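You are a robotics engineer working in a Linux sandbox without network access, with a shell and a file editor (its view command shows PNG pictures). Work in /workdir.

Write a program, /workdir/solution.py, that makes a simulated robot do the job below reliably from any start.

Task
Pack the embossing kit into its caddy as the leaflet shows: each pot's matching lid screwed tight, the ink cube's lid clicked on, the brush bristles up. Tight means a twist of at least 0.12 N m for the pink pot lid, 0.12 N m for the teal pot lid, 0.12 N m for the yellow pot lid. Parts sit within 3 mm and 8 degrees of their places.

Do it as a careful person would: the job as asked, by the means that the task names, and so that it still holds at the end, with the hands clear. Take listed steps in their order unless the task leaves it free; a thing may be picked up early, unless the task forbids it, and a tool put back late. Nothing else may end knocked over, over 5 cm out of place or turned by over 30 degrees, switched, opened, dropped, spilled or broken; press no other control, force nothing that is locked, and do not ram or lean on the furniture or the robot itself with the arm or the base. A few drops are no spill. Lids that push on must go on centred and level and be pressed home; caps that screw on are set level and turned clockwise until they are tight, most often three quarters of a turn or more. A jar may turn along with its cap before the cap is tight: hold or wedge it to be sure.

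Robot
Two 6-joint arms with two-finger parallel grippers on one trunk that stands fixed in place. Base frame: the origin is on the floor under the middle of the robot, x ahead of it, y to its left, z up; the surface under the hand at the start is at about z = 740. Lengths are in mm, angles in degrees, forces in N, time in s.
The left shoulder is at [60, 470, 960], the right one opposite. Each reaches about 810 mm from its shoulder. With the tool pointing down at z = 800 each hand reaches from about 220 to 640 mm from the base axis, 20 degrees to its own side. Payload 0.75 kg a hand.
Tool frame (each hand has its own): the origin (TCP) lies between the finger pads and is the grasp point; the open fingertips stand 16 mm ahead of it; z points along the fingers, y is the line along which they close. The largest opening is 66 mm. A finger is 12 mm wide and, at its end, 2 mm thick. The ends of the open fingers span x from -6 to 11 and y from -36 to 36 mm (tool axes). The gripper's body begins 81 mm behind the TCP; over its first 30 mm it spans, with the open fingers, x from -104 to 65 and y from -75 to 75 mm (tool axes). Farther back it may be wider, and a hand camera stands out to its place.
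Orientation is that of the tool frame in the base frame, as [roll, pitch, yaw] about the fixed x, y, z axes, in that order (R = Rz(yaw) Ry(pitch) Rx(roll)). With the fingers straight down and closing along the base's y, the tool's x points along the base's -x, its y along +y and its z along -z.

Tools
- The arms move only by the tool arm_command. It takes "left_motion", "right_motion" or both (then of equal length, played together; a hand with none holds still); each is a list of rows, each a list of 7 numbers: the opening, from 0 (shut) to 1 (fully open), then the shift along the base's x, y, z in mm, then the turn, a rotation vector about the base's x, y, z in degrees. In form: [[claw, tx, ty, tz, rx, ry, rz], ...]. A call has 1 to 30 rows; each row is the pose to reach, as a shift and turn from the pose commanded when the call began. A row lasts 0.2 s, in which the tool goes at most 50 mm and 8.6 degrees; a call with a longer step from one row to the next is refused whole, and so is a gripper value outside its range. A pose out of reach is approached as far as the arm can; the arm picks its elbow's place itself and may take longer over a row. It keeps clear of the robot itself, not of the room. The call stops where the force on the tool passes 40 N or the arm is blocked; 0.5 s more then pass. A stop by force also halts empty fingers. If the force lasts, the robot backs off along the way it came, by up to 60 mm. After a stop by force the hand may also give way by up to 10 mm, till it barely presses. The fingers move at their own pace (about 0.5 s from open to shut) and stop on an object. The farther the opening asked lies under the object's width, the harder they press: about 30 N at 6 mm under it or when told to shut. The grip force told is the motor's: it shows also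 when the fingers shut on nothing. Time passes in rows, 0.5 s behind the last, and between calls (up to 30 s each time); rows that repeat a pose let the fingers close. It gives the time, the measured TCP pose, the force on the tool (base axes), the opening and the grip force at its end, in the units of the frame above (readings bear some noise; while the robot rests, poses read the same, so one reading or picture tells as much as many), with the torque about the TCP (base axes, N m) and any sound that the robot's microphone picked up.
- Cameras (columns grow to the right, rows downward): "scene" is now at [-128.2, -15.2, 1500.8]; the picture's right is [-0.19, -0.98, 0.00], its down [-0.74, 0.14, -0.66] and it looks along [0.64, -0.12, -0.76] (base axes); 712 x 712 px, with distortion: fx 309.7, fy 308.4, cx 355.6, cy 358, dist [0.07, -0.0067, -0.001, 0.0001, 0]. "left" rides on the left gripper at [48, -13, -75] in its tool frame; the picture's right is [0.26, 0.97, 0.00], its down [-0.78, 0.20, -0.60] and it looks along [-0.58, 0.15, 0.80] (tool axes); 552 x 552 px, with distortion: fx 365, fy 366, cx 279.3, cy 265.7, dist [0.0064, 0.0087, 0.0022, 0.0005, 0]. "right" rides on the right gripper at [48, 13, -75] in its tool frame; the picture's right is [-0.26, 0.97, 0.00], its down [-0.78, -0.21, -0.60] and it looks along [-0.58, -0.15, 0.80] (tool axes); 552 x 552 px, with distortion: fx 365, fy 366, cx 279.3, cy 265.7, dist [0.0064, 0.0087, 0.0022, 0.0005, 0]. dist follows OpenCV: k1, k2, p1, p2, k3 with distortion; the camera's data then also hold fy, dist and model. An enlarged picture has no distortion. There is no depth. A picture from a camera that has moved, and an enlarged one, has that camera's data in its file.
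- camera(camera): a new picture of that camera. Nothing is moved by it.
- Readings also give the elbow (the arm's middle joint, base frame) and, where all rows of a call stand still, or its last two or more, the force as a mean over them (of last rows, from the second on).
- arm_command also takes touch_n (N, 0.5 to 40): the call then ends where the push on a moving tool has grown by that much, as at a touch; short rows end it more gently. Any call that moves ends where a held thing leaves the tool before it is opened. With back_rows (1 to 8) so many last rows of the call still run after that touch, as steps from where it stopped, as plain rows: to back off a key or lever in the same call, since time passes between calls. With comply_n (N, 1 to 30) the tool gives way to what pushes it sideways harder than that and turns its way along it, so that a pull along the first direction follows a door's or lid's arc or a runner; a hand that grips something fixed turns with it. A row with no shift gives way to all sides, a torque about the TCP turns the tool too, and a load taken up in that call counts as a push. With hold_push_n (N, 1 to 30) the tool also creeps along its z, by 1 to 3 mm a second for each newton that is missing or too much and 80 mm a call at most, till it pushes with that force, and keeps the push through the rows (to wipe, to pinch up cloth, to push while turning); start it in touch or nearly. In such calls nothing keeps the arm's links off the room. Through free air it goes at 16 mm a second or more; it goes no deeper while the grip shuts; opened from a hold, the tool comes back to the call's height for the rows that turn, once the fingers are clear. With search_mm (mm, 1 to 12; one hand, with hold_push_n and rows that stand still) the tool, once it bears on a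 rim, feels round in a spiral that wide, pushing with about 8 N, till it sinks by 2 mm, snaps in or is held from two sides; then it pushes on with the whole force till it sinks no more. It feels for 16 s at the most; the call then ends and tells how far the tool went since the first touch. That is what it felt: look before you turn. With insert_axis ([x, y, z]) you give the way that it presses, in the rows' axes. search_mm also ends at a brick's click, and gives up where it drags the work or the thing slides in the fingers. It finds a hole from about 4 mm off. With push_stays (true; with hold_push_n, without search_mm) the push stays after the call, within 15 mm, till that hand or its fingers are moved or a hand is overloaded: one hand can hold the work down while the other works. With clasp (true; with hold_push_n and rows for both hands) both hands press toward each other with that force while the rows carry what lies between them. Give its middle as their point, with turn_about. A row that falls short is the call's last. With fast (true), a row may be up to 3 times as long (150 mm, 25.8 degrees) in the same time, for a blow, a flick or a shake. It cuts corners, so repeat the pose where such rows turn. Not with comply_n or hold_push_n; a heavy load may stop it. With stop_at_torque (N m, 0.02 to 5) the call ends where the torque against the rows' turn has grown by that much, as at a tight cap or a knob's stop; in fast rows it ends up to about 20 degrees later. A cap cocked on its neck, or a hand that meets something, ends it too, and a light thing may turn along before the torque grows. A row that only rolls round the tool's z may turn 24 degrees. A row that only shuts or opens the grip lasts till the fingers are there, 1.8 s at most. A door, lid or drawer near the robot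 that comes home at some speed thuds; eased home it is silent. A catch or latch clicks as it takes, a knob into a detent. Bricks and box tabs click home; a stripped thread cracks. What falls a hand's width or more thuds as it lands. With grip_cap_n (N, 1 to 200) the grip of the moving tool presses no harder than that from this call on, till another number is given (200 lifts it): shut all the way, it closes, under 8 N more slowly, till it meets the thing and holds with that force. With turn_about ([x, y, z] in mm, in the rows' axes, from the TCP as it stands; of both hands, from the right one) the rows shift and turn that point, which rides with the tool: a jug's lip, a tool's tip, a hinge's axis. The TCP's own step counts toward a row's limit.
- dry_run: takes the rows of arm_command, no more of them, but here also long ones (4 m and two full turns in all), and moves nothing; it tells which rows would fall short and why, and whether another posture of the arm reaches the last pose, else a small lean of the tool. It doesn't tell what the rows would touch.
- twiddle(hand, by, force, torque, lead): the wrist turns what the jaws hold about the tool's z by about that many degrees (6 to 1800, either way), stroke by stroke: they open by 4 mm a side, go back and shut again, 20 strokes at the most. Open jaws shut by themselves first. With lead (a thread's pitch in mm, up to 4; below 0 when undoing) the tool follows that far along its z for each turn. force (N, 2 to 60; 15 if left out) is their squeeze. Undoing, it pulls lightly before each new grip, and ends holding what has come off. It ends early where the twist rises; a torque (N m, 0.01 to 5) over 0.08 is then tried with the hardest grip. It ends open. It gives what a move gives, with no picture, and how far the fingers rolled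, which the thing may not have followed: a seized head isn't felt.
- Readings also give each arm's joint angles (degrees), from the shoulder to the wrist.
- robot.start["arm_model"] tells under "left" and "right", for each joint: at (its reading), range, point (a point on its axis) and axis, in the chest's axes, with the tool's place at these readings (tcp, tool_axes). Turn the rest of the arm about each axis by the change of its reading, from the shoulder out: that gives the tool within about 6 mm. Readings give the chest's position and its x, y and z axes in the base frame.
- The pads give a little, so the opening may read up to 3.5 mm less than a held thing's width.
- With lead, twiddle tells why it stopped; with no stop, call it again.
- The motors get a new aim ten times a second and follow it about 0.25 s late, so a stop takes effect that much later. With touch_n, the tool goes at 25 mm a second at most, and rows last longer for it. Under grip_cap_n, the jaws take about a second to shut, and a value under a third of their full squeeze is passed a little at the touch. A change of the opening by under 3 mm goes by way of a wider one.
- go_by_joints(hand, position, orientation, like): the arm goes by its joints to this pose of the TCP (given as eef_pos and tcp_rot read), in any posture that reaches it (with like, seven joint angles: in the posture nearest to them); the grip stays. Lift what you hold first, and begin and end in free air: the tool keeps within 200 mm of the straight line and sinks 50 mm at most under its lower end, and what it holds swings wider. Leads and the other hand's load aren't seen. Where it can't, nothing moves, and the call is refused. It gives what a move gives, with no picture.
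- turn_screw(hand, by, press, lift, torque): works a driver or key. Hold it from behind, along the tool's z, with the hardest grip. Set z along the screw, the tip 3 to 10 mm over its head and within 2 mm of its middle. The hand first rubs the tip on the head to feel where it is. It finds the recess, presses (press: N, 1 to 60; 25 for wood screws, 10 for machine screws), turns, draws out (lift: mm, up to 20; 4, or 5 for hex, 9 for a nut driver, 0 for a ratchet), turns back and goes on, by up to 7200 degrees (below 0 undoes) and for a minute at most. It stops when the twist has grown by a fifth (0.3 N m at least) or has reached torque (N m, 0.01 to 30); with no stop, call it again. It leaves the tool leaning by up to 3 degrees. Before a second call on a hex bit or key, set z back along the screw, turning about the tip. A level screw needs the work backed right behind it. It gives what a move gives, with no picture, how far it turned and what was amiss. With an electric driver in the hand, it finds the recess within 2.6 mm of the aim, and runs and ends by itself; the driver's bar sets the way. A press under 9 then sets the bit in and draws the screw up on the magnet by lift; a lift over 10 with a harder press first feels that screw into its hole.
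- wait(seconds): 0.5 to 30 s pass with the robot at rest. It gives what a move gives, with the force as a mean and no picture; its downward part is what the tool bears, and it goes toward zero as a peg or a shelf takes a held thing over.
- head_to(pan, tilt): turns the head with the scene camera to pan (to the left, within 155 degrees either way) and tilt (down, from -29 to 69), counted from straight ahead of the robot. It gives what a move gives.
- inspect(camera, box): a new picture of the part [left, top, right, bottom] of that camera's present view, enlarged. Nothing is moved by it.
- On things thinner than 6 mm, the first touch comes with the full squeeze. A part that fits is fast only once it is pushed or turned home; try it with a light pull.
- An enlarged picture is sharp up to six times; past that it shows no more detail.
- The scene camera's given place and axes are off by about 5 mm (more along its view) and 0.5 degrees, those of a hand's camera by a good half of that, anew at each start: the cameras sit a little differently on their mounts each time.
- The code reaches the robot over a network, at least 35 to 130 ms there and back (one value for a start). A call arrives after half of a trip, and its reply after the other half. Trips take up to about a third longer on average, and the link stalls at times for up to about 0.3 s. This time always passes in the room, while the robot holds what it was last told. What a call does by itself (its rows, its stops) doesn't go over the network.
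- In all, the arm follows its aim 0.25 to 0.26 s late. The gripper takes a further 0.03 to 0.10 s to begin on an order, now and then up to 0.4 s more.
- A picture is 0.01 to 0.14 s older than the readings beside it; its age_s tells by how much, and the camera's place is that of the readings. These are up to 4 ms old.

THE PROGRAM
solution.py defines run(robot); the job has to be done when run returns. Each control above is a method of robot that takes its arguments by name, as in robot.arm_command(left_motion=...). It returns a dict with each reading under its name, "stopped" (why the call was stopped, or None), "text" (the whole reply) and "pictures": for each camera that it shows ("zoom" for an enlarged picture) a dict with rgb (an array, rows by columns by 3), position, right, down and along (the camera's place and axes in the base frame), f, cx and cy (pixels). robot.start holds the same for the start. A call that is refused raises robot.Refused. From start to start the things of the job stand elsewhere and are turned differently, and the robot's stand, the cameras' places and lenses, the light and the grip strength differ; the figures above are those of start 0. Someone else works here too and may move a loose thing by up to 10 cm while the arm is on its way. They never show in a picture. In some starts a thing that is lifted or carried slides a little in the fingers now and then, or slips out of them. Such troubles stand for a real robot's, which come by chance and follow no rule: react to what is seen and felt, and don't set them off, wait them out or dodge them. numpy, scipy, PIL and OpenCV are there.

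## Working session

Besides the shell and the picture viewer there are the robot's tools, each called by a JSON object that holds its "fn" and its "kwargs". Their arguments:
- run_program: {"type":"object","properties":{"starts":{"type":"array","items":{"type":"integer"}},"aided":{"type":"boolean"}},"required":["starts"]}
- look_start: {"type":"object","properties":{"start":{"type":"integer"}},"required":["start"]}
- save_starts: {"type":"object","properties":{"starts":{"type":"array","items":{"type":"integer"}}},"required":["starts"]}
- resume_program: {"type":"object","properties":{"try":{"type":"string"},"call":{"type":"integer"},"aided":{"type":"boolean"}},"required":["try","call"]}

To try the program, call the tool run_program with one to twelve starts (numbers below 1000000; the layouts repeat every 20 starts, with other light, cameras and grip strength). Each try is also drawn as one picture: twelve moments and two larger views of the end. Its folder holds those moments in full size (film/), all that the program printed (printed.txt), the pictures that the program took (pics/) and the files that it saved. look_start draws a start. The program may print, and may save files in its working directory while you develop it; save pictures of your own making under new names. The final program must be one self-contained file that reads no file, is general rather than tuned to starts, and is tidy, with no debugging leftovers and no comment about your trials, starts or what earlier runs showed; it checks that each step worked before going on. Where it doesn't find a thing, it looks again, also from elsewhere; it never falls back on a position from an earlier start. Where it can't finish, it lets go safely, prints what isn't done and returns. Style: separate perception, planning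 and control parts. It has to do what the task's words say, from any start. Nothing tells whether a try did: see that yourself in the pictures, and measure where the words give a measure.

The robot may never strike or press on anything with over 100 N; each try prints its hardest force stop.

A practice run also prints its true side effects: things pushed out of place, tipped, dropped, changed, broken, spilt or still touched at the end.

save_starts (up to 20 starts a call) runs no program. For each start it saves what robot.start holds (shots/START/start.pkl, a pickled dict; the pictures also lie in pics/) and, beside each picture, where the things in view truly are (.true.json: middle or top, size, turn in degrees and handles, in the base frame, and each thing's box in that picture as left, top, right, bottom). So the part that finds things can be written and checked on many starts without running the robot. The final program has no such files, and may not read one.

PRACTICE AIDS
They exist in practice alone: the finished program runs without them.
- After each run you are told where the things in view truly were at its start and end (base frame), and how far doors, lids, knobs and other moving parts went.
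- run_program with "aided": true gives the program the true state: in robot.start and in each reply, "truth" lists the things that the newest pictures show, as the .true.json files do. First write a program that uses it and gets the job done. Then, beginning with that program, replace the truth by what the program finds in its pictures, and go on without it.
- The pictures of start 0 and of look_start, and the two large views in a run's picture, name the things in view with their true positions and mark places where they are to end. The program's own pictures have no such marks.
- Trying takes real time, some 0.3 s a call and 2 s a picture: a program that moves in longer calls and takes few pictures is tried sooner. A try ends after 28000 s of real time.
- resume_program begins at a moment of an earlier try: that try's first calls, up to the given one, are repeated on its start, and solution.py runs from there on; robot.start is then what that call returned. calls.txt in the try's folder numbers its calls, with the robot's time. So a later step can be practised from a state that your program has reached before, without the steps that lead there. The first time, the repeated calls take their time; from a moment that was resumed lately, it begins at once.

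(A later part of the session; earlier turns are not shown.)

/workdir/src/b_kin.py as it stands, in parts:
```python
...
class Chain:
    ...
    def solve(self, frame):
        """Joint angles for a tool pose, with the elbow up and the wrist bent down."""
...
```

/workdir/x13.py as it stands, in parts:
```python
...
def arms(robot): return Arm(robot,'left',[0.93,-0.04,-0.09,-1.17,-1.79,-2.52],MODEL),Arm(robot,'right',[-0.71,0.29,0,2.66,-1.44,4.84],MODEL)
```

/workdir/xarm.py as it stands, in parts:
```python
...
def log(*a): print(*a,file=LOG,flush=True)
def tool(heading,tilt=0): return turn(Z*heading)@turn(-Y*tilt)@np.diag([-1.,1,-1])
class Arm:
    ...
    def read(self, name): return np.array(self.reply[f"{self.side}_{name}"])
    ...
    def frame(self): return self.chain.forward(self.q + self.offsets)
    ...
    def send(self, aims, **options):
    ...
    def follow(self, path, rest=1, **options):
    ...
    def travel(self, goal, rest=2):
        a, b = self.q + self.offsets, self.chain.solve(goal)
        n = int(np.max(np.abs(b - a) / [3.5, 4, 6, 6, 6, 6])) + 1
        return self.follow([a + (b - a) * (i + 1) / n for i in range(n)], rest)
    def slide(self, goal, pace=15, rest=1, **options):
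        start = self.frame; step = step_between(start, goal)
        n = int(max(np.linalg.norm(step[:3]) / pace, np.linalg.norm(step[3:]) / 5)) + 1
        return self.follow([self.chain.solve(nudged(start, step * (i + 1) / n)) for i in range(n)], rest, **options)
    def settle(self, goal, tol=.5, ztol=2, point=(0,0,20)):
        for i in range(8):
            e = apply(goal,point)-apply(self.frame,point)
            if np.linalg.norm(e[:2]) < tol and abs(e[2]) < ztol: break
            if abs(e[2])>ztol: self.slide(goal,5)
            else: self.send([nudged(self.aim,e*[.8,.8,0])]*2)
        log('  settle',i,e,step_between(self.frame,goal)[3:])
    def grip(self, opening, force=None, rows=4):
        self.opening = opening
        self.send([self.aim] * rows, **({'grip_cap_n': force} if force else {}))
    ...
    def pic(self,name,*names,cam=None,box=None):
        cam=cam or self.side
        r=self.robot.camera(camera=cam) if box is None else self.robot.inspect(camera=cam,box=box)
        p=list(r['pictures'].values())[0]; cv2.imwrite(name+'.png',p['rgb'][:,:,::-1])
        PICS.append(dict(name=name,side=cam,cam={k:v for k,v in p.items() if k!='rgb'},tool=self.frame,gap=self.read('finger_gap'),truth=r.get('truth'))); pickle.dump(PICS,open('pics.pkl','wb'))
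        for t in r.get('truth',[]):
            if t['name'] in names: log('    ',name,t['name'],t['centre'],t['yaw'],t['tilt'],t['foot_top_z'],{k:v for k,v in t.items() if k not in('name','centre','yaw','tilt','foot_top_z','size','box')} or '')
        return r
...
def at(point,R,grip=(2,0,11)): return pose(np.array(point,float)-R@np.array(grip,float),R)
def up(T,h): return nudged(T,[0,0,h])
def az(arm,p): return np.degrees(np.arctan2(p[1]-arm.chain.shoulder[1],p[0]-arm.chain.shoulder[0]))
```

View /workdir/v/a.png

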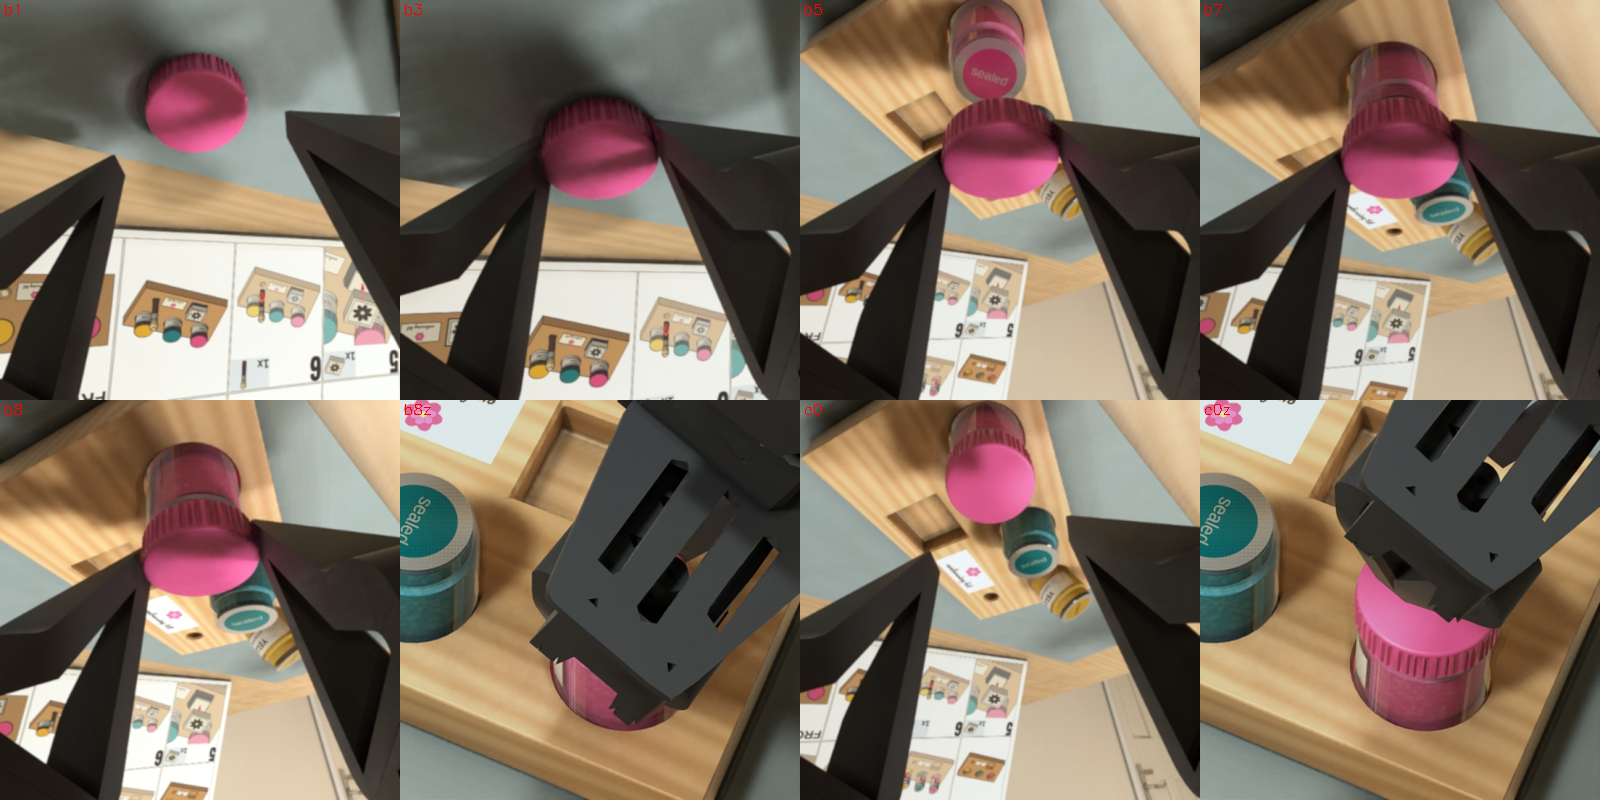

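```bash
cd /workdir; cat >> xarm.py <<'E'
def sync(A):
    T=A.aim; A.reply=A.robot.go_by_joints(hand=A.side,position=T[:3,3].tolist(),orientation=Rotation.from_matrix(T[:3,:3]).as_euler('xyz',degrees=True).tolist())
def st(A,tag,r=None,col='pink'):
    r=r or A.pic(tag); c={t['name']:t for t in r.get('truth',[])}
    log(tag,*[(c[n]['centre'],c[n]['yaw'],c[n]['tilt']) for n in(col+' pot lid',col+' powder pot','kit caddy') if n in c],'z',round(A.frame[2,3],1),'F',A.read('ft_force'),A.read('moment'),A.read('finger_gap'),A.read('gripper_force'))
    return c
E
cat src/a_base.py src/b_kin.py xarm.py x13.py > solution.py; cat >> solution.py <<'E'
def run(robot):
    L,R=arms(robot); sync(R)
    w=np.array([340,-75,805])+WR; a=az(R,w)
    G=lambda t,dz=0: at(w+[0,0,dz],tool(a+t),(1,0,11))
    R.travel(G(60,30)); R.slide(G(60),5)
    for k in range(6):
        R.settle(G(60),1,1.5)
        R.grip(0,200,5); st(R,f'g{k}')
        dz=0 if k<4 else -25
        R.follow([R.chain.solve(G(t,dz)) for t in np.linspace(60,0,11)]); st(R,'mid',R.reply)
        R.follow([R.chain.solve(G(t,dz)) for t in np.linspace(0,-60,11)]); st(R,f't{k}')
        if dz: R.send([up(R.aim,-dz*i/3) for i in(1,2,3)])
        R.grip(.8); R.follow([R.chain.solve(G(t)) for t in np.linspace(-60,60,17)])
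    R.slide(G(60,50),8); st(R,'end')
E
```

```text
(no output)
```

{"fn": "resume_program", "kwargs": {"try": "009_start13", "call": 127, "aided": true}}

```text
start 13: the program ran to its end; ended at 244 s after 51 calls; force stops 0; side effects: none; picture: runs/010_start13/film.png
truly, at the start (base frame, mm): kit caddy middle [392.0, -27.0, 760.0], turned 63.0 degrees; pink powder pot middle [340.0, 238.0, 773.0], turned 127.0 degrees; teal powder pot middle [540.0, 236.0, 773.0], turned -179.0 degrees; yellow powder pot middle [556.0, 323.0, 773.0], turned 79.0 degrees; mini ink cube middle [329.0, 176.0, 763.0], turned 87.0 degrees; dusting brush middle [455.0, -347.0, 803.0], turned 90.0 degrees; pink pot lid middle [540.0, -58.0, 755.0], turned 98.0 degrees; teal pot lid middle [599.0, -298.0, 753.0], turned 22.0 degrees; yellow pot lid middle [322.0, -259.0, 755.0], turned 35.0 degrees; ink cube lid middle [450.0, -261.0, 755.0], turned -169.0 degrees; embossing kit project board middle [438.0, -32.0, 744.0], turned -90.0 degrees; brush stand middle [455.0, -347.0, 760.0], turned -90.0 degrees
truly, at the end (base frame, mm): kit caddy middle [398.0, -28.0, 760.0], turned 64.0 degrees; pink powder pot middle [339.0, -77.0, 780.0], turned -103.0 degrees; teal powder pot middle [370.0, -15.0, 780.0], turned 151.0 degrees; yellow powder pot middle [395.0, 54.0, 786.0], turned 43.0 degrees; mini ink cube middle [329.0, 176.0, 763.0], turned 87.0 degrees; dusting brush middle [455.0, -347.0, 803.0], turned 90.0 degrees; pink pot lid middle [339.0, -77.0, 803.0], turned 102.0 degrees; teal pot lid middle [599.0, -298.0, 753.0], turned 22.0 degrees; yellow pot lid middle [322.0, -259.0, 755.0], turned 35.0 degrees; ink cube lid middle [450.0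, -261.0, 755.0], turned -169.0 degrees; embossing kit project board middle [439.0, -32.0, 744.0], turned -90.0 degrees; brush stand middle [455.0, -347.0, 760.0], turned -90.0 degrees; embossing kit leaflet middle [757.0, 59.0, 873.0], turned -80.0 degrees
```

```bash
cd /workdir/runs/010*; cat log.txt | tr -s ' ' | sed 's/\.0,/,/g' | cut -c1-250; tail -1 calls.txt
```

```text
 settle 1 [0. 0.48 1.44] [ 0.2 -0.13 -0.15]
g0 ([340, -76, 804.0], 110, 0) ([339, -76, 780.0], 108, 0) ([399, -26, 760.0], 64, 0) z 811.6 F [3.2 5.5 8.8] [-0.25 0.28 -0.03] 41.8 20.0
mid ([340, -75, 806.0], 50, 0) ([340, -75, 781.0], 48, 0) ([399, -26, 760.0], 64, 0) z 813.3 F [ -9. -11.1 1.4] [ 0.1 -0.15 0.07] 41.8 19.8
t0 ([340, -76, 805.0], -10, 0) ([340, -75, 781.0], -13, 0) ([399, -26, 760.0], 64, 0) z 812.5 F [ 8.5 13.7 -3.2] [-0.22 0.24 0. ] 41.8 20.3
 settle 0 [-0.24 -0.36 -0.16] [0.11 0.03 0.14]
g1 ([340, -75, 805.0], -10, 0) ([340, -75, 780.0], -12, 0) ([399, -26, 760.0], 64, 0) z 813.8 F [ 2.6 4.4 -0.6] [ 0.04 -0.14 0.03] 41.7 20.3
mid ([340, -76, 805.0], -70, 0) ([340, -76, 780.0], -72, 0) ([399, -26, 760.0], 64, 0) z 813.5 F [-4.4 -5.6 2.9] [-0.15 0.2 -0.01] 41.7 19.9
t1 ([340, -76, 805.0], -130, 0) ([340, -75, 780.0], -101, 0) ([399, -26, 760.0], 64, 0) z 813.3 F [2.6 3.4 0.3] [ 0.25 -0.24 0.11] 41.7 20.3
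 settle 0 [-0.38 -0.1 -0.48] [-0.02 0.06 0.34]
g2 ([340, -75, 804.0], -130, 0) ([340, -75, 780.0], -100, 0) ([399, -26, 760.0], 64, 0) z 813.9 F [ 9.5 13.4 -0.2] [-0.32 0.28 -0.04] 41.8 20.3
mid ([340, -76, 804.0], 171, 0) ([340, -75, 780.0], -160, 0) ([399, -26, 760.0], 64, 0) z 814.0 F [-5.2 -6.4 3. ] [-0.16 0.05 0.04] 41.8 19.9
t2 ([341, -75, 804.0], 111, 1) ([341, -75, 780.0], -163, 1) ([399, -26, 760.0], 64, 0) z 813.5 F [ 6. 10.1 -0.3] [ 0.13 -0.19 0.13] 41.8 20.5
 settle 0 [-0.05 -0.49 0.33] [ 0.02 -0.01 -0.06]
g3 ([340, -76, 804.0], 110, 0) ([340, -76, 780.0], -163, 0) ([399, -26, 760.0], 64, 0) z 813.2 F [ 7.2 10.2 0.6] [-0.27 0.25 -0.03] 41.9 20.1
mid ([340, -76, 804.0], 50, 0) ([340, -76, 780.0], 137, 0) ([399, -26, 760.0], 64, 0) z 813.5 F [ -8.8 -12.8 0.2] [ 0.21 -0.19 0.12] 41.9 20.1
t3 ([340, -75, 804.0], -10, 0) ([340, -75, 780.0], 104, 0) ([399, -26, 760.0], 64, 0) z 813.1 F [ 6.6 10.6 -0.4] [ 0.09 -0.14 0.04] 41.9 19.7
 settle 0 [-0.58 0.1 -0.13] [0.23 0.21 0.03]
g4 ([340, -75, 804.0], -10, 0) ([340, -75, 780.0], 104, 0) ([399, -26, 760.0], 64, 0) z 813.5 F [ 8. 12. -0.5] [-0.3 0.3 -0.04] 41.7 19.7
mid ([342, -72, 803.0], -80, 0) ([342, -72, 780.0], 49, 0) ([401, -23, 760.0], 64, 0) z 800.0 F [-5.9 -5.6 12. ] [-0.21 0.11 0.05] 39.0 17.7
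t4 ([343, -72, 804.0], -140, 1) ([342, -72, 780.0], -8, 1) ([401, -23, 760.0], 64, 0) z 796.4 F [ 9.2 12.6 1.8] [-0.38 0.02 0.08] 38.5 17.7
 settle 1 [0.71 0.21 1.46] [ 0.28 -0.07 -0.55]
g5 ([339, -76, 804.0], -140, 1) ([339, -76, 780.0], -8, 1) ([397, -27, 760.0], 64, 0) z 812.2 F [ 8.7 12.5 -0.6] [-0.34 0.17 -0.01] 41.1 19.7
mid ([342, -72, 803.0], 160, 0) ([342, -72, 780.0], -47, 0) ([401, -24, 760.0], 64, 0) z 799.7 F [-3.7 -5.5 12.4] [-0.1 0.11 0.09] 39.0 16.3
t5 ([342, -72, 803.0], 102, 1) ([342, -72, 780.0], -102, 1) ([401, -24, 760.0], 64, 0) z 795.3 F [ 8.7 12.5 4.6] [-0.39 0.23 0.04] 39.1 19.5
end ([339, -77, 803.0], 102, 0) ([339, -77, 780.0], -103, 0) ([398, -28, 760.0], 64, 0) z 859.0 F [-1.4 -2. -7.6] [ 0.23 -0.26 0.01] 52.9 0.0
178 243.7 s camera
```

```bash
cd /workdir; ls; wc -l src/*.py *.py
```

```text
an1.py
cadba.py
cadfit.py
cadfits.pkl
cadfits2.pkl
finfit.py
fr.py
fr2.py
fr3.py
intr.py
intr2.py
kin.py
kinfit.py
mont.py
pics
rect.py
runs
shots
solution.py
src
start0
steps_all.pkl
truth_all.txt
v
x13.py
xarm.py
xlib.py
   46 src/a_base.py
   53 src/b_kin.py
  135 src/c_edges.py
   15 an1.py
   30 cadba.py
   54 cadfit.py
   40 finfit.py
   20 fr.py
   20 fr2.py
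   12 fr3.py
   47 intr.py
   43 intr2.py
   27 kin.py
   42 kinfit.py
   12 mont.py
   15 rect.py
  204 solution.py
    5 x13.py
   86 xarm.py
   41 xlib.py
  947 total
```

```bash
cd /workdir; cat src/a_base.py src/b_kin.py src/c_edges.py
```

```text
"""Pack the embossing kit into its caddy."""
import itertools
import numpy as np
import cv2
from scipy.spatial.transform import Rotation

X, Y, Z = np.eye(3)


def unit(v):
    v = np.asarray(v, float)
    return v / (np.linalg.norm(v, axis=-1, keepdims=True) + 1e-12)


def turn(vector):
    """Rotation matrix of a rotation vector in degrees."""
    return cv2.Rodrigues(np.radians(np.asarray(vector, float)))[0]


def turn_of(matrix):
    return Rotation.from_matrix(matrix[:3, :3]).as_rotvec(degrees=True)


def pose(position=(0, 0, 0), rotation=np.eye(3)):
    result = np.eye(4)
    result[:3, :3], result[:3, 3] = rotation, position
    return result


def inverse(frame):
    return pose(-frame[:3, :3].T @ frame[:3, 3], frame[:3, :3].T)


def apply(frame, points):
    return np.asarray(points, float) @ frame[:3, :3].T + frame[:3, 3]


def nudged(frame, step):
    """The frame shifted by step[:3] and turned about its own origin by step[3:], in outer axes."""
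    step = np.r_[step, np.zeros(6 - len(step))]
    return pose(frame[:3, 3] + step[:3], turn(step[3:]) @ frame[:3, :3])


def step_between(start, goal):
    """The step for which nudged(start, step) is the goal."""
    return np.r_[goal[:3, 3] - start[:3, 3], turn_of(goal[:3, :3] @ start[:3, :3].T)]


# ---------------------------------------------------------------- kinematics

FLANGE = np.array([[0.0, 0, 1], [0, 1, 0], [-1, 0, 0]])     # tool axes when the arm points straight ahead
TURNING_JOINTS = [0, 1, 3, 4, 5, 6]


class Chain:
    """An arm with a spherical wrist. Angles count the same way round for both arms."""

    def __init__(self, model, chest):
        points = np.array(model["point"]) + chest
        self.shoulder = points[1]
        upper = points[3] - points[1]
        self.upper = np.linalg.norm(upper)
        self.fore = np.linalg.norm(points[5] - points[3])
        self.hand = np.linalg.norm(np.array(model["tcp"]) + chest - points[5])
        outward = np.cross(model["axis"][1], Z)
        self.crook = np.degrees(np.arctan2(upper @ outward, upper[2])) - model["at"][1]
        self.limits = np.array(model["range"])[TURNING_JOINTS]

    def links(self, q):
        """The joints' axes, a point on each, and the tool's pose."""
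        rotation, axes = np.eye(3), []
        for axis, angle in zip((Z, Y, Y, X, Y, X), q - np.array([0, 0, 90, 0, 0, 0])):
            axes.append(rotation @ axis)
            rotation = rotation @ turn(axis * angle)
        elbow = self.shoulder + turn(axes[1] * (q[1] + self.crook)) @ Z * self.upper
        wrist = elbow + axes[3] * self.fore
        points = [self.shoulder, self.shoulder, elbow, wrist, wrist, wrist]
        return np.array(axes), np.array(points), pose(wrist + axes[5] * self.hand, rotation @ FLANGE)

    def forward(self, q):
        return self.links(q)[2]

    def stretch(self, frame):
        """The distance from shoulder to wrist for a tool pose."""
        return np.linalg.norm(frame[:3, 3] - frame[:3, 2] * self.hand - self.shoulder)

    def solve(self, frame):
        """Joint angles for a tool pose, with the elbow up and the wrist bent down."""
        x, y, z = frame[:3, 3] - frame[:3, 2] * self.hand - self.shoulder
        span = np.clip(self.stretch(frame), 50, self.upper + self.fore - 0.2)
        at_shoulder = np.arccos((self.upper ** 2 + span ** 2 - self.fore ** 2) / (2 * self.upper * span))
        at_wrist = np.arccos((self.fore ** 2 + span ** 2 - self.upper ** 2) / (2 * self.fore * span))
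        rise = np.arctan2(z, np.hypot(x, y))
        waist, lift, pitch = np.degrees([np.arctan2(y, x), np.pi / 2 - rise - at_shoulder, at_wrist - rise])
        lift -= self.crook
        rest = (turn(Z * waist) @ turn(Y * pitch)).T @ frame[:3, :3] @ FLANGE.T
        wrist = [np.arctan2(rest[1, 0], -rest[2, 0]), np.arccos(np.clip(rest[0, 0], -1, 1)),
                 np.arctan2(rest[0, 1], rest[0, 2])]
        return np.r_[waist, lift, pitch - lift + 90, np.degrees(wrist)]


class View:
    """A picture with its lens and the believed pose of its camera."""

    def __init__(self, picture, frame=None):
        self.rgb = cv2.GaussianBlur(picture["rgb"].astype(np.float32), (0, 0), 0.8)
        self.focal = np.array([picture["f"], picture.get("fy", picture["f"])])
        self.centre = np.array([picture["cx"], picture["cy"]])
        self.dist = np.array(picture.get("dist", np.zeros(5)), float)
        axes = np.array([picture["right"], picture["down"], picture["along"]]).T
        self.given = pose(picture["position"], Rotation.from_matrix(axes).as_matrix())
        self.frame = self.given if frame is None else frame
        self.size = np.array(self.rgb.shape[1::-1])
        self.hidden = np.zeros(self.rgb.shape[:2], np.uint8)

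    def pixels(self, points):
        local = apply(inverse(self.frame), points)
        xy = np.clip(local[..., :2] / np.maximum(local[..., 2:], 1.0), -2.5, 2.5)
        x, y = xy[..., 0], xy[..., 1]
        k1, k2, p1, p2, k3 = self.dist
        r2 = np.minimum(x * x + y * y, 3.0)
        radial = 1 + r2 * (k1 + r2 * (k2 + r2 * k3))
        bent = np.stack([x * radial + 2 * p1 * x * y + p2 * (r2 + 2 * x * x),
                         y * radial + 2 * p2 * x * y + p1 * (r2 + 2 * y * y)], -1)
        return bent * self.focal + self.centre

    def sample(self, pixels, image=None):
        image = self.rgb if image is None else image
        return cv2.remap(image, pixels.astype(np.float32), None, cv2.INTER_LINEAR, borderMode=cv2.BORDER_REPLICATE)

    def shows(self, pixels, hidden=None):
        hidden = self.hidden if hidden is None else hidden
        return cv2.remap(hidden, pixels.astype(np.float32), None, cv2.INTER_NEAREST, borderValue=1) == 0


def edge(points, tangents, inward, channel, weight=1.0, signed=True):
    """Rows of edge samples: place, direction, the way to the side on which the colour channel is higher."""
    rows = np.empty((len(points), 14))
    rows[:, :3], rows[:, 3:6], rows[:, 6:9], rows[:, 9:12] = points, tangents, inward, channel
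    rows[:, 12], rows[:, 13] = weight, signed
    return rows


def line_edge(start, end, inward, channel, weight=1.0, signed=True, spacing=3.0):
    start, end = np.array(start, float), np.array(end, float)
    count = max(2, int(np.linalg.norm(end - start) / spacing))
    share = (np.arange(count)[:, None] + 0.75) / (count + 0.5)
    return edge(start + share * (end - start), unit(end - start), inward, channel, weight, signed)


def circle_edge(centre, radius, channel, weight=1.0, signed=True, count=40):
    angle = np.arange(count) * 2 * np.pi / count
    outward = np.c_[np.cos(angle), np.sin(angle), np.zeros(count)]
    return edge(np.array(centre) + radius * outward, np.cross(Z, outward), -outward, channel, weight, signed)


def rectangle_edge(centre, size, channel, weight=1.0, signed=True, spacing=3.0):
    half = np.r_[np.array(size) / 2, 0]
    sides = [(np.array(centre) + out * half, np.cross(Z, out) * half, out) for out in (X, Y, -X, -Y)]
    return np.vstack([line_edge(mid - along, mid + along, -out, channel, weight, signed, spacing)
                      for mid, along, out in sides])


def facing(edges, eye):
    """Cosine between the outward side of each sample and the way to the eye."""
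    return -np.sum(unit(eye - edges[:, :3]) * edges[:, 6:9], 1)


def edge_pixels(view, frame, edges):
    """Where the samples fall in the picture, and their inward normals there."""
    at = view.pixels(apply(frame, edges[:, :3]))
    along = view.pixels(apply(frame, edges[:, :3] + 0.2 * edges[:, 3:6])) - at
    inward = view.pixels(apply(frame, edges[:, :3] + 0.2 * edges[:, 6:9])) - at
    normal = unit(np.c_[-along[:, 1], along[:, 0]])
    return at, normal * np.sign(np.sum(normal * inward, 1))[:, None]


def edge_contrast(view, hidden, edges, at, normal, reach):
    """Relative step of each sample's colour channel across the given pixels (samples x places x 2)."""
    inner, outer = at + reach * normal[:, None], at - reach * normal[:, None]
    a, b = view.sample(inner), view.sample(outer)
    step = np.einsum("nkc,nc->nk", a - b, edges[:, 9:12]) / ((a + b).mean(2) / 2 + 25)
    step = np.where(edges[:, 13:] > 0, np.maximum(step, 0), np.abs(step))
    seen = view.shows(inner, hidden) & view.shows(outer, hidden)
    return step * seen, seen


def search_shift(view, hidden, frame, edges, radius, stride):
    """The shift in the picture, within a radius, at which the edges match best, and its score."""
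    at, normal = edge_pixels(view, frame, edges)
    ticks = np.arange(-int(radius / stride), int(radius / stride) + 1) * stride
    shifts = np.stack(np.meshgrid(ticks, ticks), -1).reshape(-1, 2)
    shifts = shifts[np.linalg.norm(shifts, axis=1) <= radius]
    step, seen = edge_contrast(view, hidden, edges, at[:, None] + shifts, normal, stride * 0.9)
    match = step ** 2 / (step ** 2 + 0.2 ** 2)
    score = edges[:, 12] @ (match - 0.25 * seen)
    return shifts[np.argmax(score)], score.max()


class Fit:
    """A pose fitted to a picture, with the information that the picture holds about it."""

    def __init__(self, frame, information, support, count):
        self.frame, self.information, self.support, self.count = frame, information, support, count


def edge_equations(view, hidden, frame, edges, width):
    """Per sample: how a step of the pose moves it, how far the picture's edge lies from it, and how sure that is."""
    at, normal = edge_pixels(view, frame, edges)
    offsets = np.linspace(-2.5, 2.5, 21) * width
    step, seen = edge_contrast(view, hidden, edges, at[:, None] + offsets[:, None] * normal[:, None], normal,
                               max(1.0, width / 3))
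    pull = step ** 4 * np.exp(-0.5 * (offsets / width) ** 2)
    miss = pull @ offsets / (pull.sum(1) + 1e-12)
    peak = pull.max(1) ** 0.5
    visible = seen[:, 6:15].all(1)
    sure = peak / (peak + 0.05 ** 2) * visible / (1 + (miss / (0.7 * width)) ** 4)
    points = apply(frame, edges[:, :3])
    slope = np.stack([np.sum((view.pixels(points + 0.1 * axis) - at) * normal, 1) / 0.1 for axis in np.eye(3)], 1)
    return np.c_[slope, np.radians(np.cross(points - frame[:3, 3], slope))], miss, sure, visible


def fit_edges(view, hidden, outline, frame, prior, prior_information, widths):
    """Move a model's outline onto the picture's edges, searching ever more narrowly."""
    for width in widths:
        edges = outline(apply(inverse(frame), view.frame[:3, 3]))
        for _ in range(4):
            slope, miss, sure, visible = edge_equations(view, hidden, frame, edges, width)
            weight = sure * edges[:, 12] / width ** 2
            information = slope.T @ (slope * weight[:, None])
            push = slope.T @ (weight * miss) + prior_information @ step_between(frame, prior)
            frame = nudged(frame, np.linalg.solve(information + prior_information, push))
    count = visible @ edges[:, 12]
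    return Fit(frame, information, (sure > 0.5) @ edges[:, 12] / (count + 1e-6), count)
```

```bash
cd /workdir; cat xarm.py x13.py cadfit.py
```

```text
import pickle
np.set_printoptions(precision=2,suppress=True,linewidth=200)
LOG=open('log.txt','w'); PICS=[]
def log(*a): print(*a,file=LOG,flush=True)
def tool(heading,tilt=0): return turn(Z*heading)@turn(-Y*tilt)@np.diag([-1.,1,-1])
class Arm:
    def __init__(self, robot, side, offsets, model):
        self.robot, self.side = robot, side
        self.chain = Chain(model['arm_model'][side], np.array([0,0,960.]))
        self.offsets = np.array(offsets)*([-1,1,1,-1,1,-1] if side=='left' else 1)
        self.reply = robot.start
        self.opening = 1.0 if self.read('gripper_force')<3 else 0.0
        self.aim = self.chain.forward(self.q + self.lag(self.q, np.ones(6)))
    def read(self, name): return np.array(self.reply[f"{self.side}_{name}"])
    @property
    def q(self): return self.chain.solve(pose(self.read("eef_pos"), Rotation.from_euler("xyz", self.read("tcp_rot"), degrees=True).as_matrix()))
    @property
    def frame(self): return self.chain.forward(self.q + self.offsets)
    def lag(self, q, way):
        reach = np.linalg.norm((self.chain.links(q)[1][3] - self.chain.shoulder)[:2])
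        return np.where(way > 0, [0.1, -0.45, -0.1, 0.08, 0.05, 0.1], [-0.1, -0.0044 * reach, -0.65, -0.08, -0.05, -0.1])
    def send(self, aims, **options):
        for first in range(0, len(aims), 30):
            part = aims[first:first + 30]
            rows = [[float(self.opening), *map(float, step_between(self.aim, aim))] for aim in part]
            self.reply = self.robot.arm_command(**{f"{self.side}_motion": rows}, **options)
            self.aim = part[-1]
            extra=[l for l in self.reply['text'].split('\n') if not l.startswith(('clock','left_','right_','chest','head','left joints','right joints')) ]
            if extra or self.reply['stopped']: log('   >>',self.reply['stopped'],extra)
            if self.reply["stopped"] or 'hold_push_n' in options:
                self.aim = self.chain.forward(self.q + self.lag(self.q, np.ones(6)))
                if self.reply["stopped"]: return False
        return True
    def follow(self, path, rest=1, **options):
        q = self.q; lag = self.chain.solve(self.aim) - q; aims = [self.aim]; anchor=q.copy()
        for target in path:
            target = target - self.offsets
            way = target - anchor; moving = np.abs(way) > 0.05; edge_ = self.lag(target, way)
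            lag = np.where(moving & ((np.abs(target - q) > 1.5) | ((edge_ - lag) * way > 0)), edge_, lag)
            anchor = np.where(moving, target, anchor)
            aim = self.chain.forward(target + lag); step = step_between(aims[-1], aim)
            n = int(np.ceil(max(np.linalg.norm(step[:3]) / 48, np.linalg.norm(step[3:]) / 8, 1e-6)))
            aims += [nudged(aims[-1], step * (i + 1) / n) for i in range(n)]
        return self.send(aims[1:] + aims[-1:] * rest, **options)
    def travel(self, goal, rest=2):
        a, b = self.q + self.offsets, self.chain.solve(goal)
        n = int(np.max(np.abs(b - a) / [3.5, 4, 6, 6, 6, 6])) + 1
        return self.follow([a + (b - a) * (i + 1) / n for i in range(n)], rest)
    def slide(self, goal, pace=15, rest=1, **options):
        start = self.frame; step = step_between(start, goal)
        n = int(max(np.linalg.norm(step[:3]) / pace, np.linalg.norm(step[3:]) / 5)) + 1
        return self.follow([self.chain.solve(nudged(start, step * (i + 1) / n)) for i in range(n)], rest, **options)
    def settle(self, goal, tol=.5, ztol=2, point=(0,0,20)):
        for i in range(8):
            e = apply(goal,point)-apply(self.frame,point)
            if np.linalg.norm(e[:2]) < tol and abs(e[2]) < ztol: break
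            if abs(e[2])>ztol: self.slide(goal,5)
            else: self.send([nudged(self.aim,e*[.8,.8,0])]*2)
        log('  settle',i,e,step_between(self.frame,goal)[3:])
    def grip(self, opening, force=None, rows=4):
        self.opening = opening
        self.send([self.aim] * rows, **({'grip_cap_n': force} if force else {}))
    def show(self,t,*names):
        log(t,'clk',self.reply['clock'],self.frame[:3,3],'F',self.read('ft_force'),self.read('moment'),'gap',self.read('finger_gap'),self.read('gripper_force'))
    def pic(self,name,*names,cam=None,box=None):
        cam=cam or self.side
        r=self.robot.camera(camera=cam) if box is None else self.robot.inspect(camera=cam,box=box)
        p=list(r['pictures'].values())[0]; cv2.imwrite(name+'.png',p['rgb'][:,:,::-1])
        PICS.append(dict(name=name,side=cam,cam={k:v for k,v in p.items() if k!='rgb'},tool=self.frame,gap=self.read('finger_gap'),truth=r.get('truth'))); pickle.dump(PICS,open('pics.pkl','wb'))
        for t in r.get('truth',[]):
            if t['name'] in names: log('    ',name,t['name'],t['centre'],t['yaw'],t['tilt'],t['foot_top_z'],{k:v for k,v in t.items() if k not in('name','centre','yaw','tilt','foot_top_z','size','box')} or '')
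        return r
def zoombox(pic,p,half=25):
    c=np.array([pic['right'],pic['down'],pic['along']])@(np.array(p)-pic['position']); u=c[:2]/c[2]*pic['f']+[pic['cx'],pic['cy']]
    return [int(u[0]-half),int(u[1]-half),int(u[0]+half),int(u[1]+half)]
def at(point,R,grip=(2,0,11)): return pose(np.array(point,float)-R@np.array(grip,float),R)
def up(T,h): return nudged(T,[0,0,h])
def az(arm,p): return np.degrees(np.arctan2(p[1]-arm.chain.shoulder[1],p[0]-arm.chain.shoulder[0]))
def sync(A):
    T=A.aim; A.reply=A.robot.go_by_joints(hand=A.side,position=T[:3,3].tolist(),orientation=Rotation.from_matrix(T[:3,:3]).as_euler('xyz',degrees=True).tolist())
def st(A,tag,r=None,col='pink'):
    r=r or A.pic(tag); c={t['name']:t for t in r.get('truth',[])}
    log(tag,*[(c[n]['centre'],c[n]['yaw'],c[n]['tilt']) for n in(col+' pot lid',col+' powder pot','kit caddy') if n in c],'z',round(A.frame[2,3],1),'F',A.read('ft_force'),A.read('moment'),A.read('finger_gap'),A.read('gripper_force'))
    return c
MODEL={'arm_model': {'left': {'at': [52.08, 17.92, 0.0, 76.66, 0.01, 86.19, 52.04], 'range': [[-175.0, 175.0], [-104.0, 70.0], [0.0, 0.0], [2.0, 178.0], [-175.0, 175.0], [-105.0, 126.0], [-175.0, 175.0]], 'point': [[60.0, 470.0, -48.0], [60.0, 470.0, 0.0], [60.0, 470.0, 0.0], [151.5, 352.5, 267.1], [274.1, 195.2, 251.1], [335.3, 116.6, 243.2], [334.4, 117.7, 138.4]], 'axis': [[0.0, 0.0, -1.0], [0.7889, 0.6145, 0.0], [0.0, 0.0, 0.0], [0.7889, 0.6145, 0.0], [-0.6126, 0.7864, 0.0799], [0.7889, 0.6145, -0.0001], [0.0083, -0.0105, 0.9999]], 'slides': [False, False, False, False, False, False, False], 'tcp': [333.7, 118.7, 43.4], 'tool_axes': [[-1.0, 0.0, 0.0075], [0.0001, 0.9999, 0.0105], [-0.0075, 0.0105, -0.9999]]}, 'right': {'at': [52.68, 20.85, 0.0, 75.47, 0.03, 84.46, 52.6], 'range': [[-175.0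, 175.0], [-104.0, 70.0], [0.0, 0.0], [2.0, 178.0], [-175.0, 175.0], [-105.0, 126.0], [-175.0, 175.0]], 'point': [[60.0, -470.0, -48.1], [60.0, -470.0, 0.0], [60.0, -470.0, 0.0], [158.5, -340.8, 259.2], [279.0, -182.8, 237.1], [339.3, -103.7, 226.1], [338.3, -104.8, 121.4]], 'axis': [[0.0, 0.0, 1.0], [-0.7952, 0.6063, 0.0], [0.0, 0.0, 0.0], [-0.7952, 0.6063, 0.0], [0.6026, 0.7904, -0.1101], [-0.7952, 0.6063, 0.0006], [-0.0087, -0.0105, -0.9999]], 'slides': [False, False, False, False, False, False, False], 'tcp': [337.6, -105.8, 26.4], 'tool_axes': [[-1.0, -0.0004, 0.0079], [-0.0005, 0.9999, -0.0105], [-0.0079, -0.0105, -0.9999]]}}}
SC={'position': [-122.3, 0.0, 1507.9], 'right': [0.0001, -1.0, 0.0], 'down': [-0.6949, -0.0001, -0.7191], 'along': [0.7191, 0.0001, -0.6949], 'f': 351.9, 'cx': 355.6, 'cy': 358.0, 'fy': 350.4, 'dist': [0.07, -0.0067, -0.001, 0.0001, 0.0], 'model': 'radial', 'age_s': 0.033}
WL=np.array([2,-1.35,-1.08]); WR=np.array([2.4,2.3,-2.65])
CAD=pose([392,-27,749],turn([0,0,63]))
def arms(robot): return Arm(robot,'left',[0.93,-0.04,-0.09,-1.17,-1.79,-2.52],MODEL),Arm(robot,'right',[-0.71,0.29,0,2.66,-1.44,4.84],MODEL)
exec(open('src/a_base.py').read()); exec(open('src/c_edges.py').read())
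import pickle,sys
np.set_printoptions(precision=2,suppress=True,linewidth=200)
CH={'pink':np.array([.6,-1,.4]),'teal':np.array([-1,.5,.5]),'yellow':np.array([-.3,1.3,-1])}
BRIGHT=np.ones(3)/3; WOOD=np.array([1.,0,-1]); PAPER=np.array([-.2,.2,.8])
G=dict(dr=16.,dz=8.,wx=70.,wy=31.,ro=22.,ri=20.5,cz=20.5,px=-36,py=-33.5,po=44.,pi=41.,lx=24.,ly=-36.,lw=56.,lh=30.,lz=22.2,bx=70.,by=-33.5,bo=8.6,bi=7.1,L=216.,W=130.)
def through(e,eye,c,r,z):
    t=(z-e[:,2])/(eye[2]-e[:,2]); q=e[:,:2]+t[:,None]*(eye[:2]-e[:,:2])
    return np.linalg.norm(q-c,axis=1)<r
def back(e,eye): return facing(e,eye)-unit(eye-e[:,:3])[:,2]
def parts(eye,g):
    o=[]
    for n,x in zip(CH,(-g['wx'],0,g['wx'])):
        c=np.array([x,g['wy']])
        e=circle_edge([*c,g['dz']],g['dr'],CH[n]); o.append(('disc',e,through(e,eye,c,19,20.5)))
        e=circle_edge([*c,22],g['ro'],-BRIGHT,.5); o.append(('ro',e,back(e,eye)>0))
        e=circle_edge([*c,g['cz']],g['ri'],-BRIGHT,.5); o.append(('ri',e,back(e,eye)<0))
    e=rectangle_edge([g['px'],g['py'],22],[g['po']]*2,-BRIGHT,.5,spacing=3.5); o.append(('po',e,back(e,eye)>0))
    e=rectangle_edge([g['px'],g['py'],g['cz']],[g['pi']]*2,-BRIGHT,.5,spacing=3.55); o.append(('pi',e,back(e,eye)<0))
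    e=rectangle_edge([g['lx'],g['ly'],g['lz']],[g['lw'],g['lh']],PAPER,spacing=3.2); o.append(('label',e,np.ones(len(e),bool)))
    e=circle_edge([g['bx'],g['by'],22],g['bo'],-BRIGHT,.5,count=20); o.append(('bo',e,back(e,eye)>0))
    e=circle_edge([g['bx'],g['by'],g['cz']],g['bi'],-BRIGHT,.5,count=20); o.append(('bi',e,back(e,eye)<0))
    e=rectangle_edge([0,0,22],[g['L'],g['W']],WOOD,.7,spacing=6.05); o.append(('sil',e,facing(e,eye)<0))
    e=rectangle_edge([0,0,22],[g['L'],g['W']],BRIGHT,.3,spacing=6.05); o.append(('crease',e,facing(e,eye)>0.1))
    return o
def outline(eye): return np.vstack([e[m] for n,e,m in parts(eye,G)])
def draw(view,frame,edges,im,col=(0,255,0),s=1):
    for u in view.pixels(apply(frame,edges[:,:3])): cv2.circle(im,tuple(((u+.5)*s*16-8).astype(int)),12,col,-1,cv2.LINE_AA,4)
def fit(view,T0):
    hid=cv2.dilate(cv2.morphologyEx((view.rgb.max(2)<52).astype('u1'),cv2.MORPH_OPEN,np.ones((13,13))),np.ones((7,7)))
    view.hidden=hid
    best=None
    for roll in(-4,0,4):
      for dz in (-12,0,12):
        C=view.frame; T=C@pose([0,0,dz],turn([0,0,roll]))@inverse(C)@T0
        sh,sc=search_shift(view,hid,T,outline(apply(inverse(T),C[:3,3])),80,5)
        if best is None or sc>best[0]: best=(sc,C@pose([0,0,0],turn(np.degrees([-sh[1]/420,sh[0]/400,0])))@inverse(C)@T)
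    return fit_edges(view,hid,outline,best[1],T0,np.diag([1/30**2]*3+[1/6**2]*3),(12,8,5,3,2,1.5,1.5))
if __name__=='__main__':
    import time
    out=[]
    for d in sys.argv[1:]:
        L=pickle.load(open(d+'/log.pkl','rb')); st=pickle.load(open(d+'/start.pkl','rb'))
        t=[t for t in st['truth'] if t['name']=='kit caddy'][0]
        T0=pose([*t['centre'][:2],749],turn([0,0,t['yaw']]))
        t0=time.time()
        for l in L:
            if l['name'][0]!='c': continue
            im=cv2.imread(f"{d}/{l['name']}.png"); v=View(dict(l['cam'],rgb=im[:,:,::-1]))
            f=fit(v,T0); l['fit']=f.__dict__; l['dir']=d; l['T0']=T0; l['given']=v.given; out.append(l)
            if int(l['name'][-2:])<5 or f.support<.55: print(l['name'],step_between(v.given,T0@inverse(f.frame)@v.given),round(f.support,2),round(f.count))
            draw(v,f.frame,outline(apply(inverse(f.frame),v.frame[:3,3])),im); cv2.imwrite(f"v/{d[-2:]}{l['name']}.png",im)
        print(time.time()-t0)
    pickle.dump(out,open('cadfits.pkl','wb'))
```

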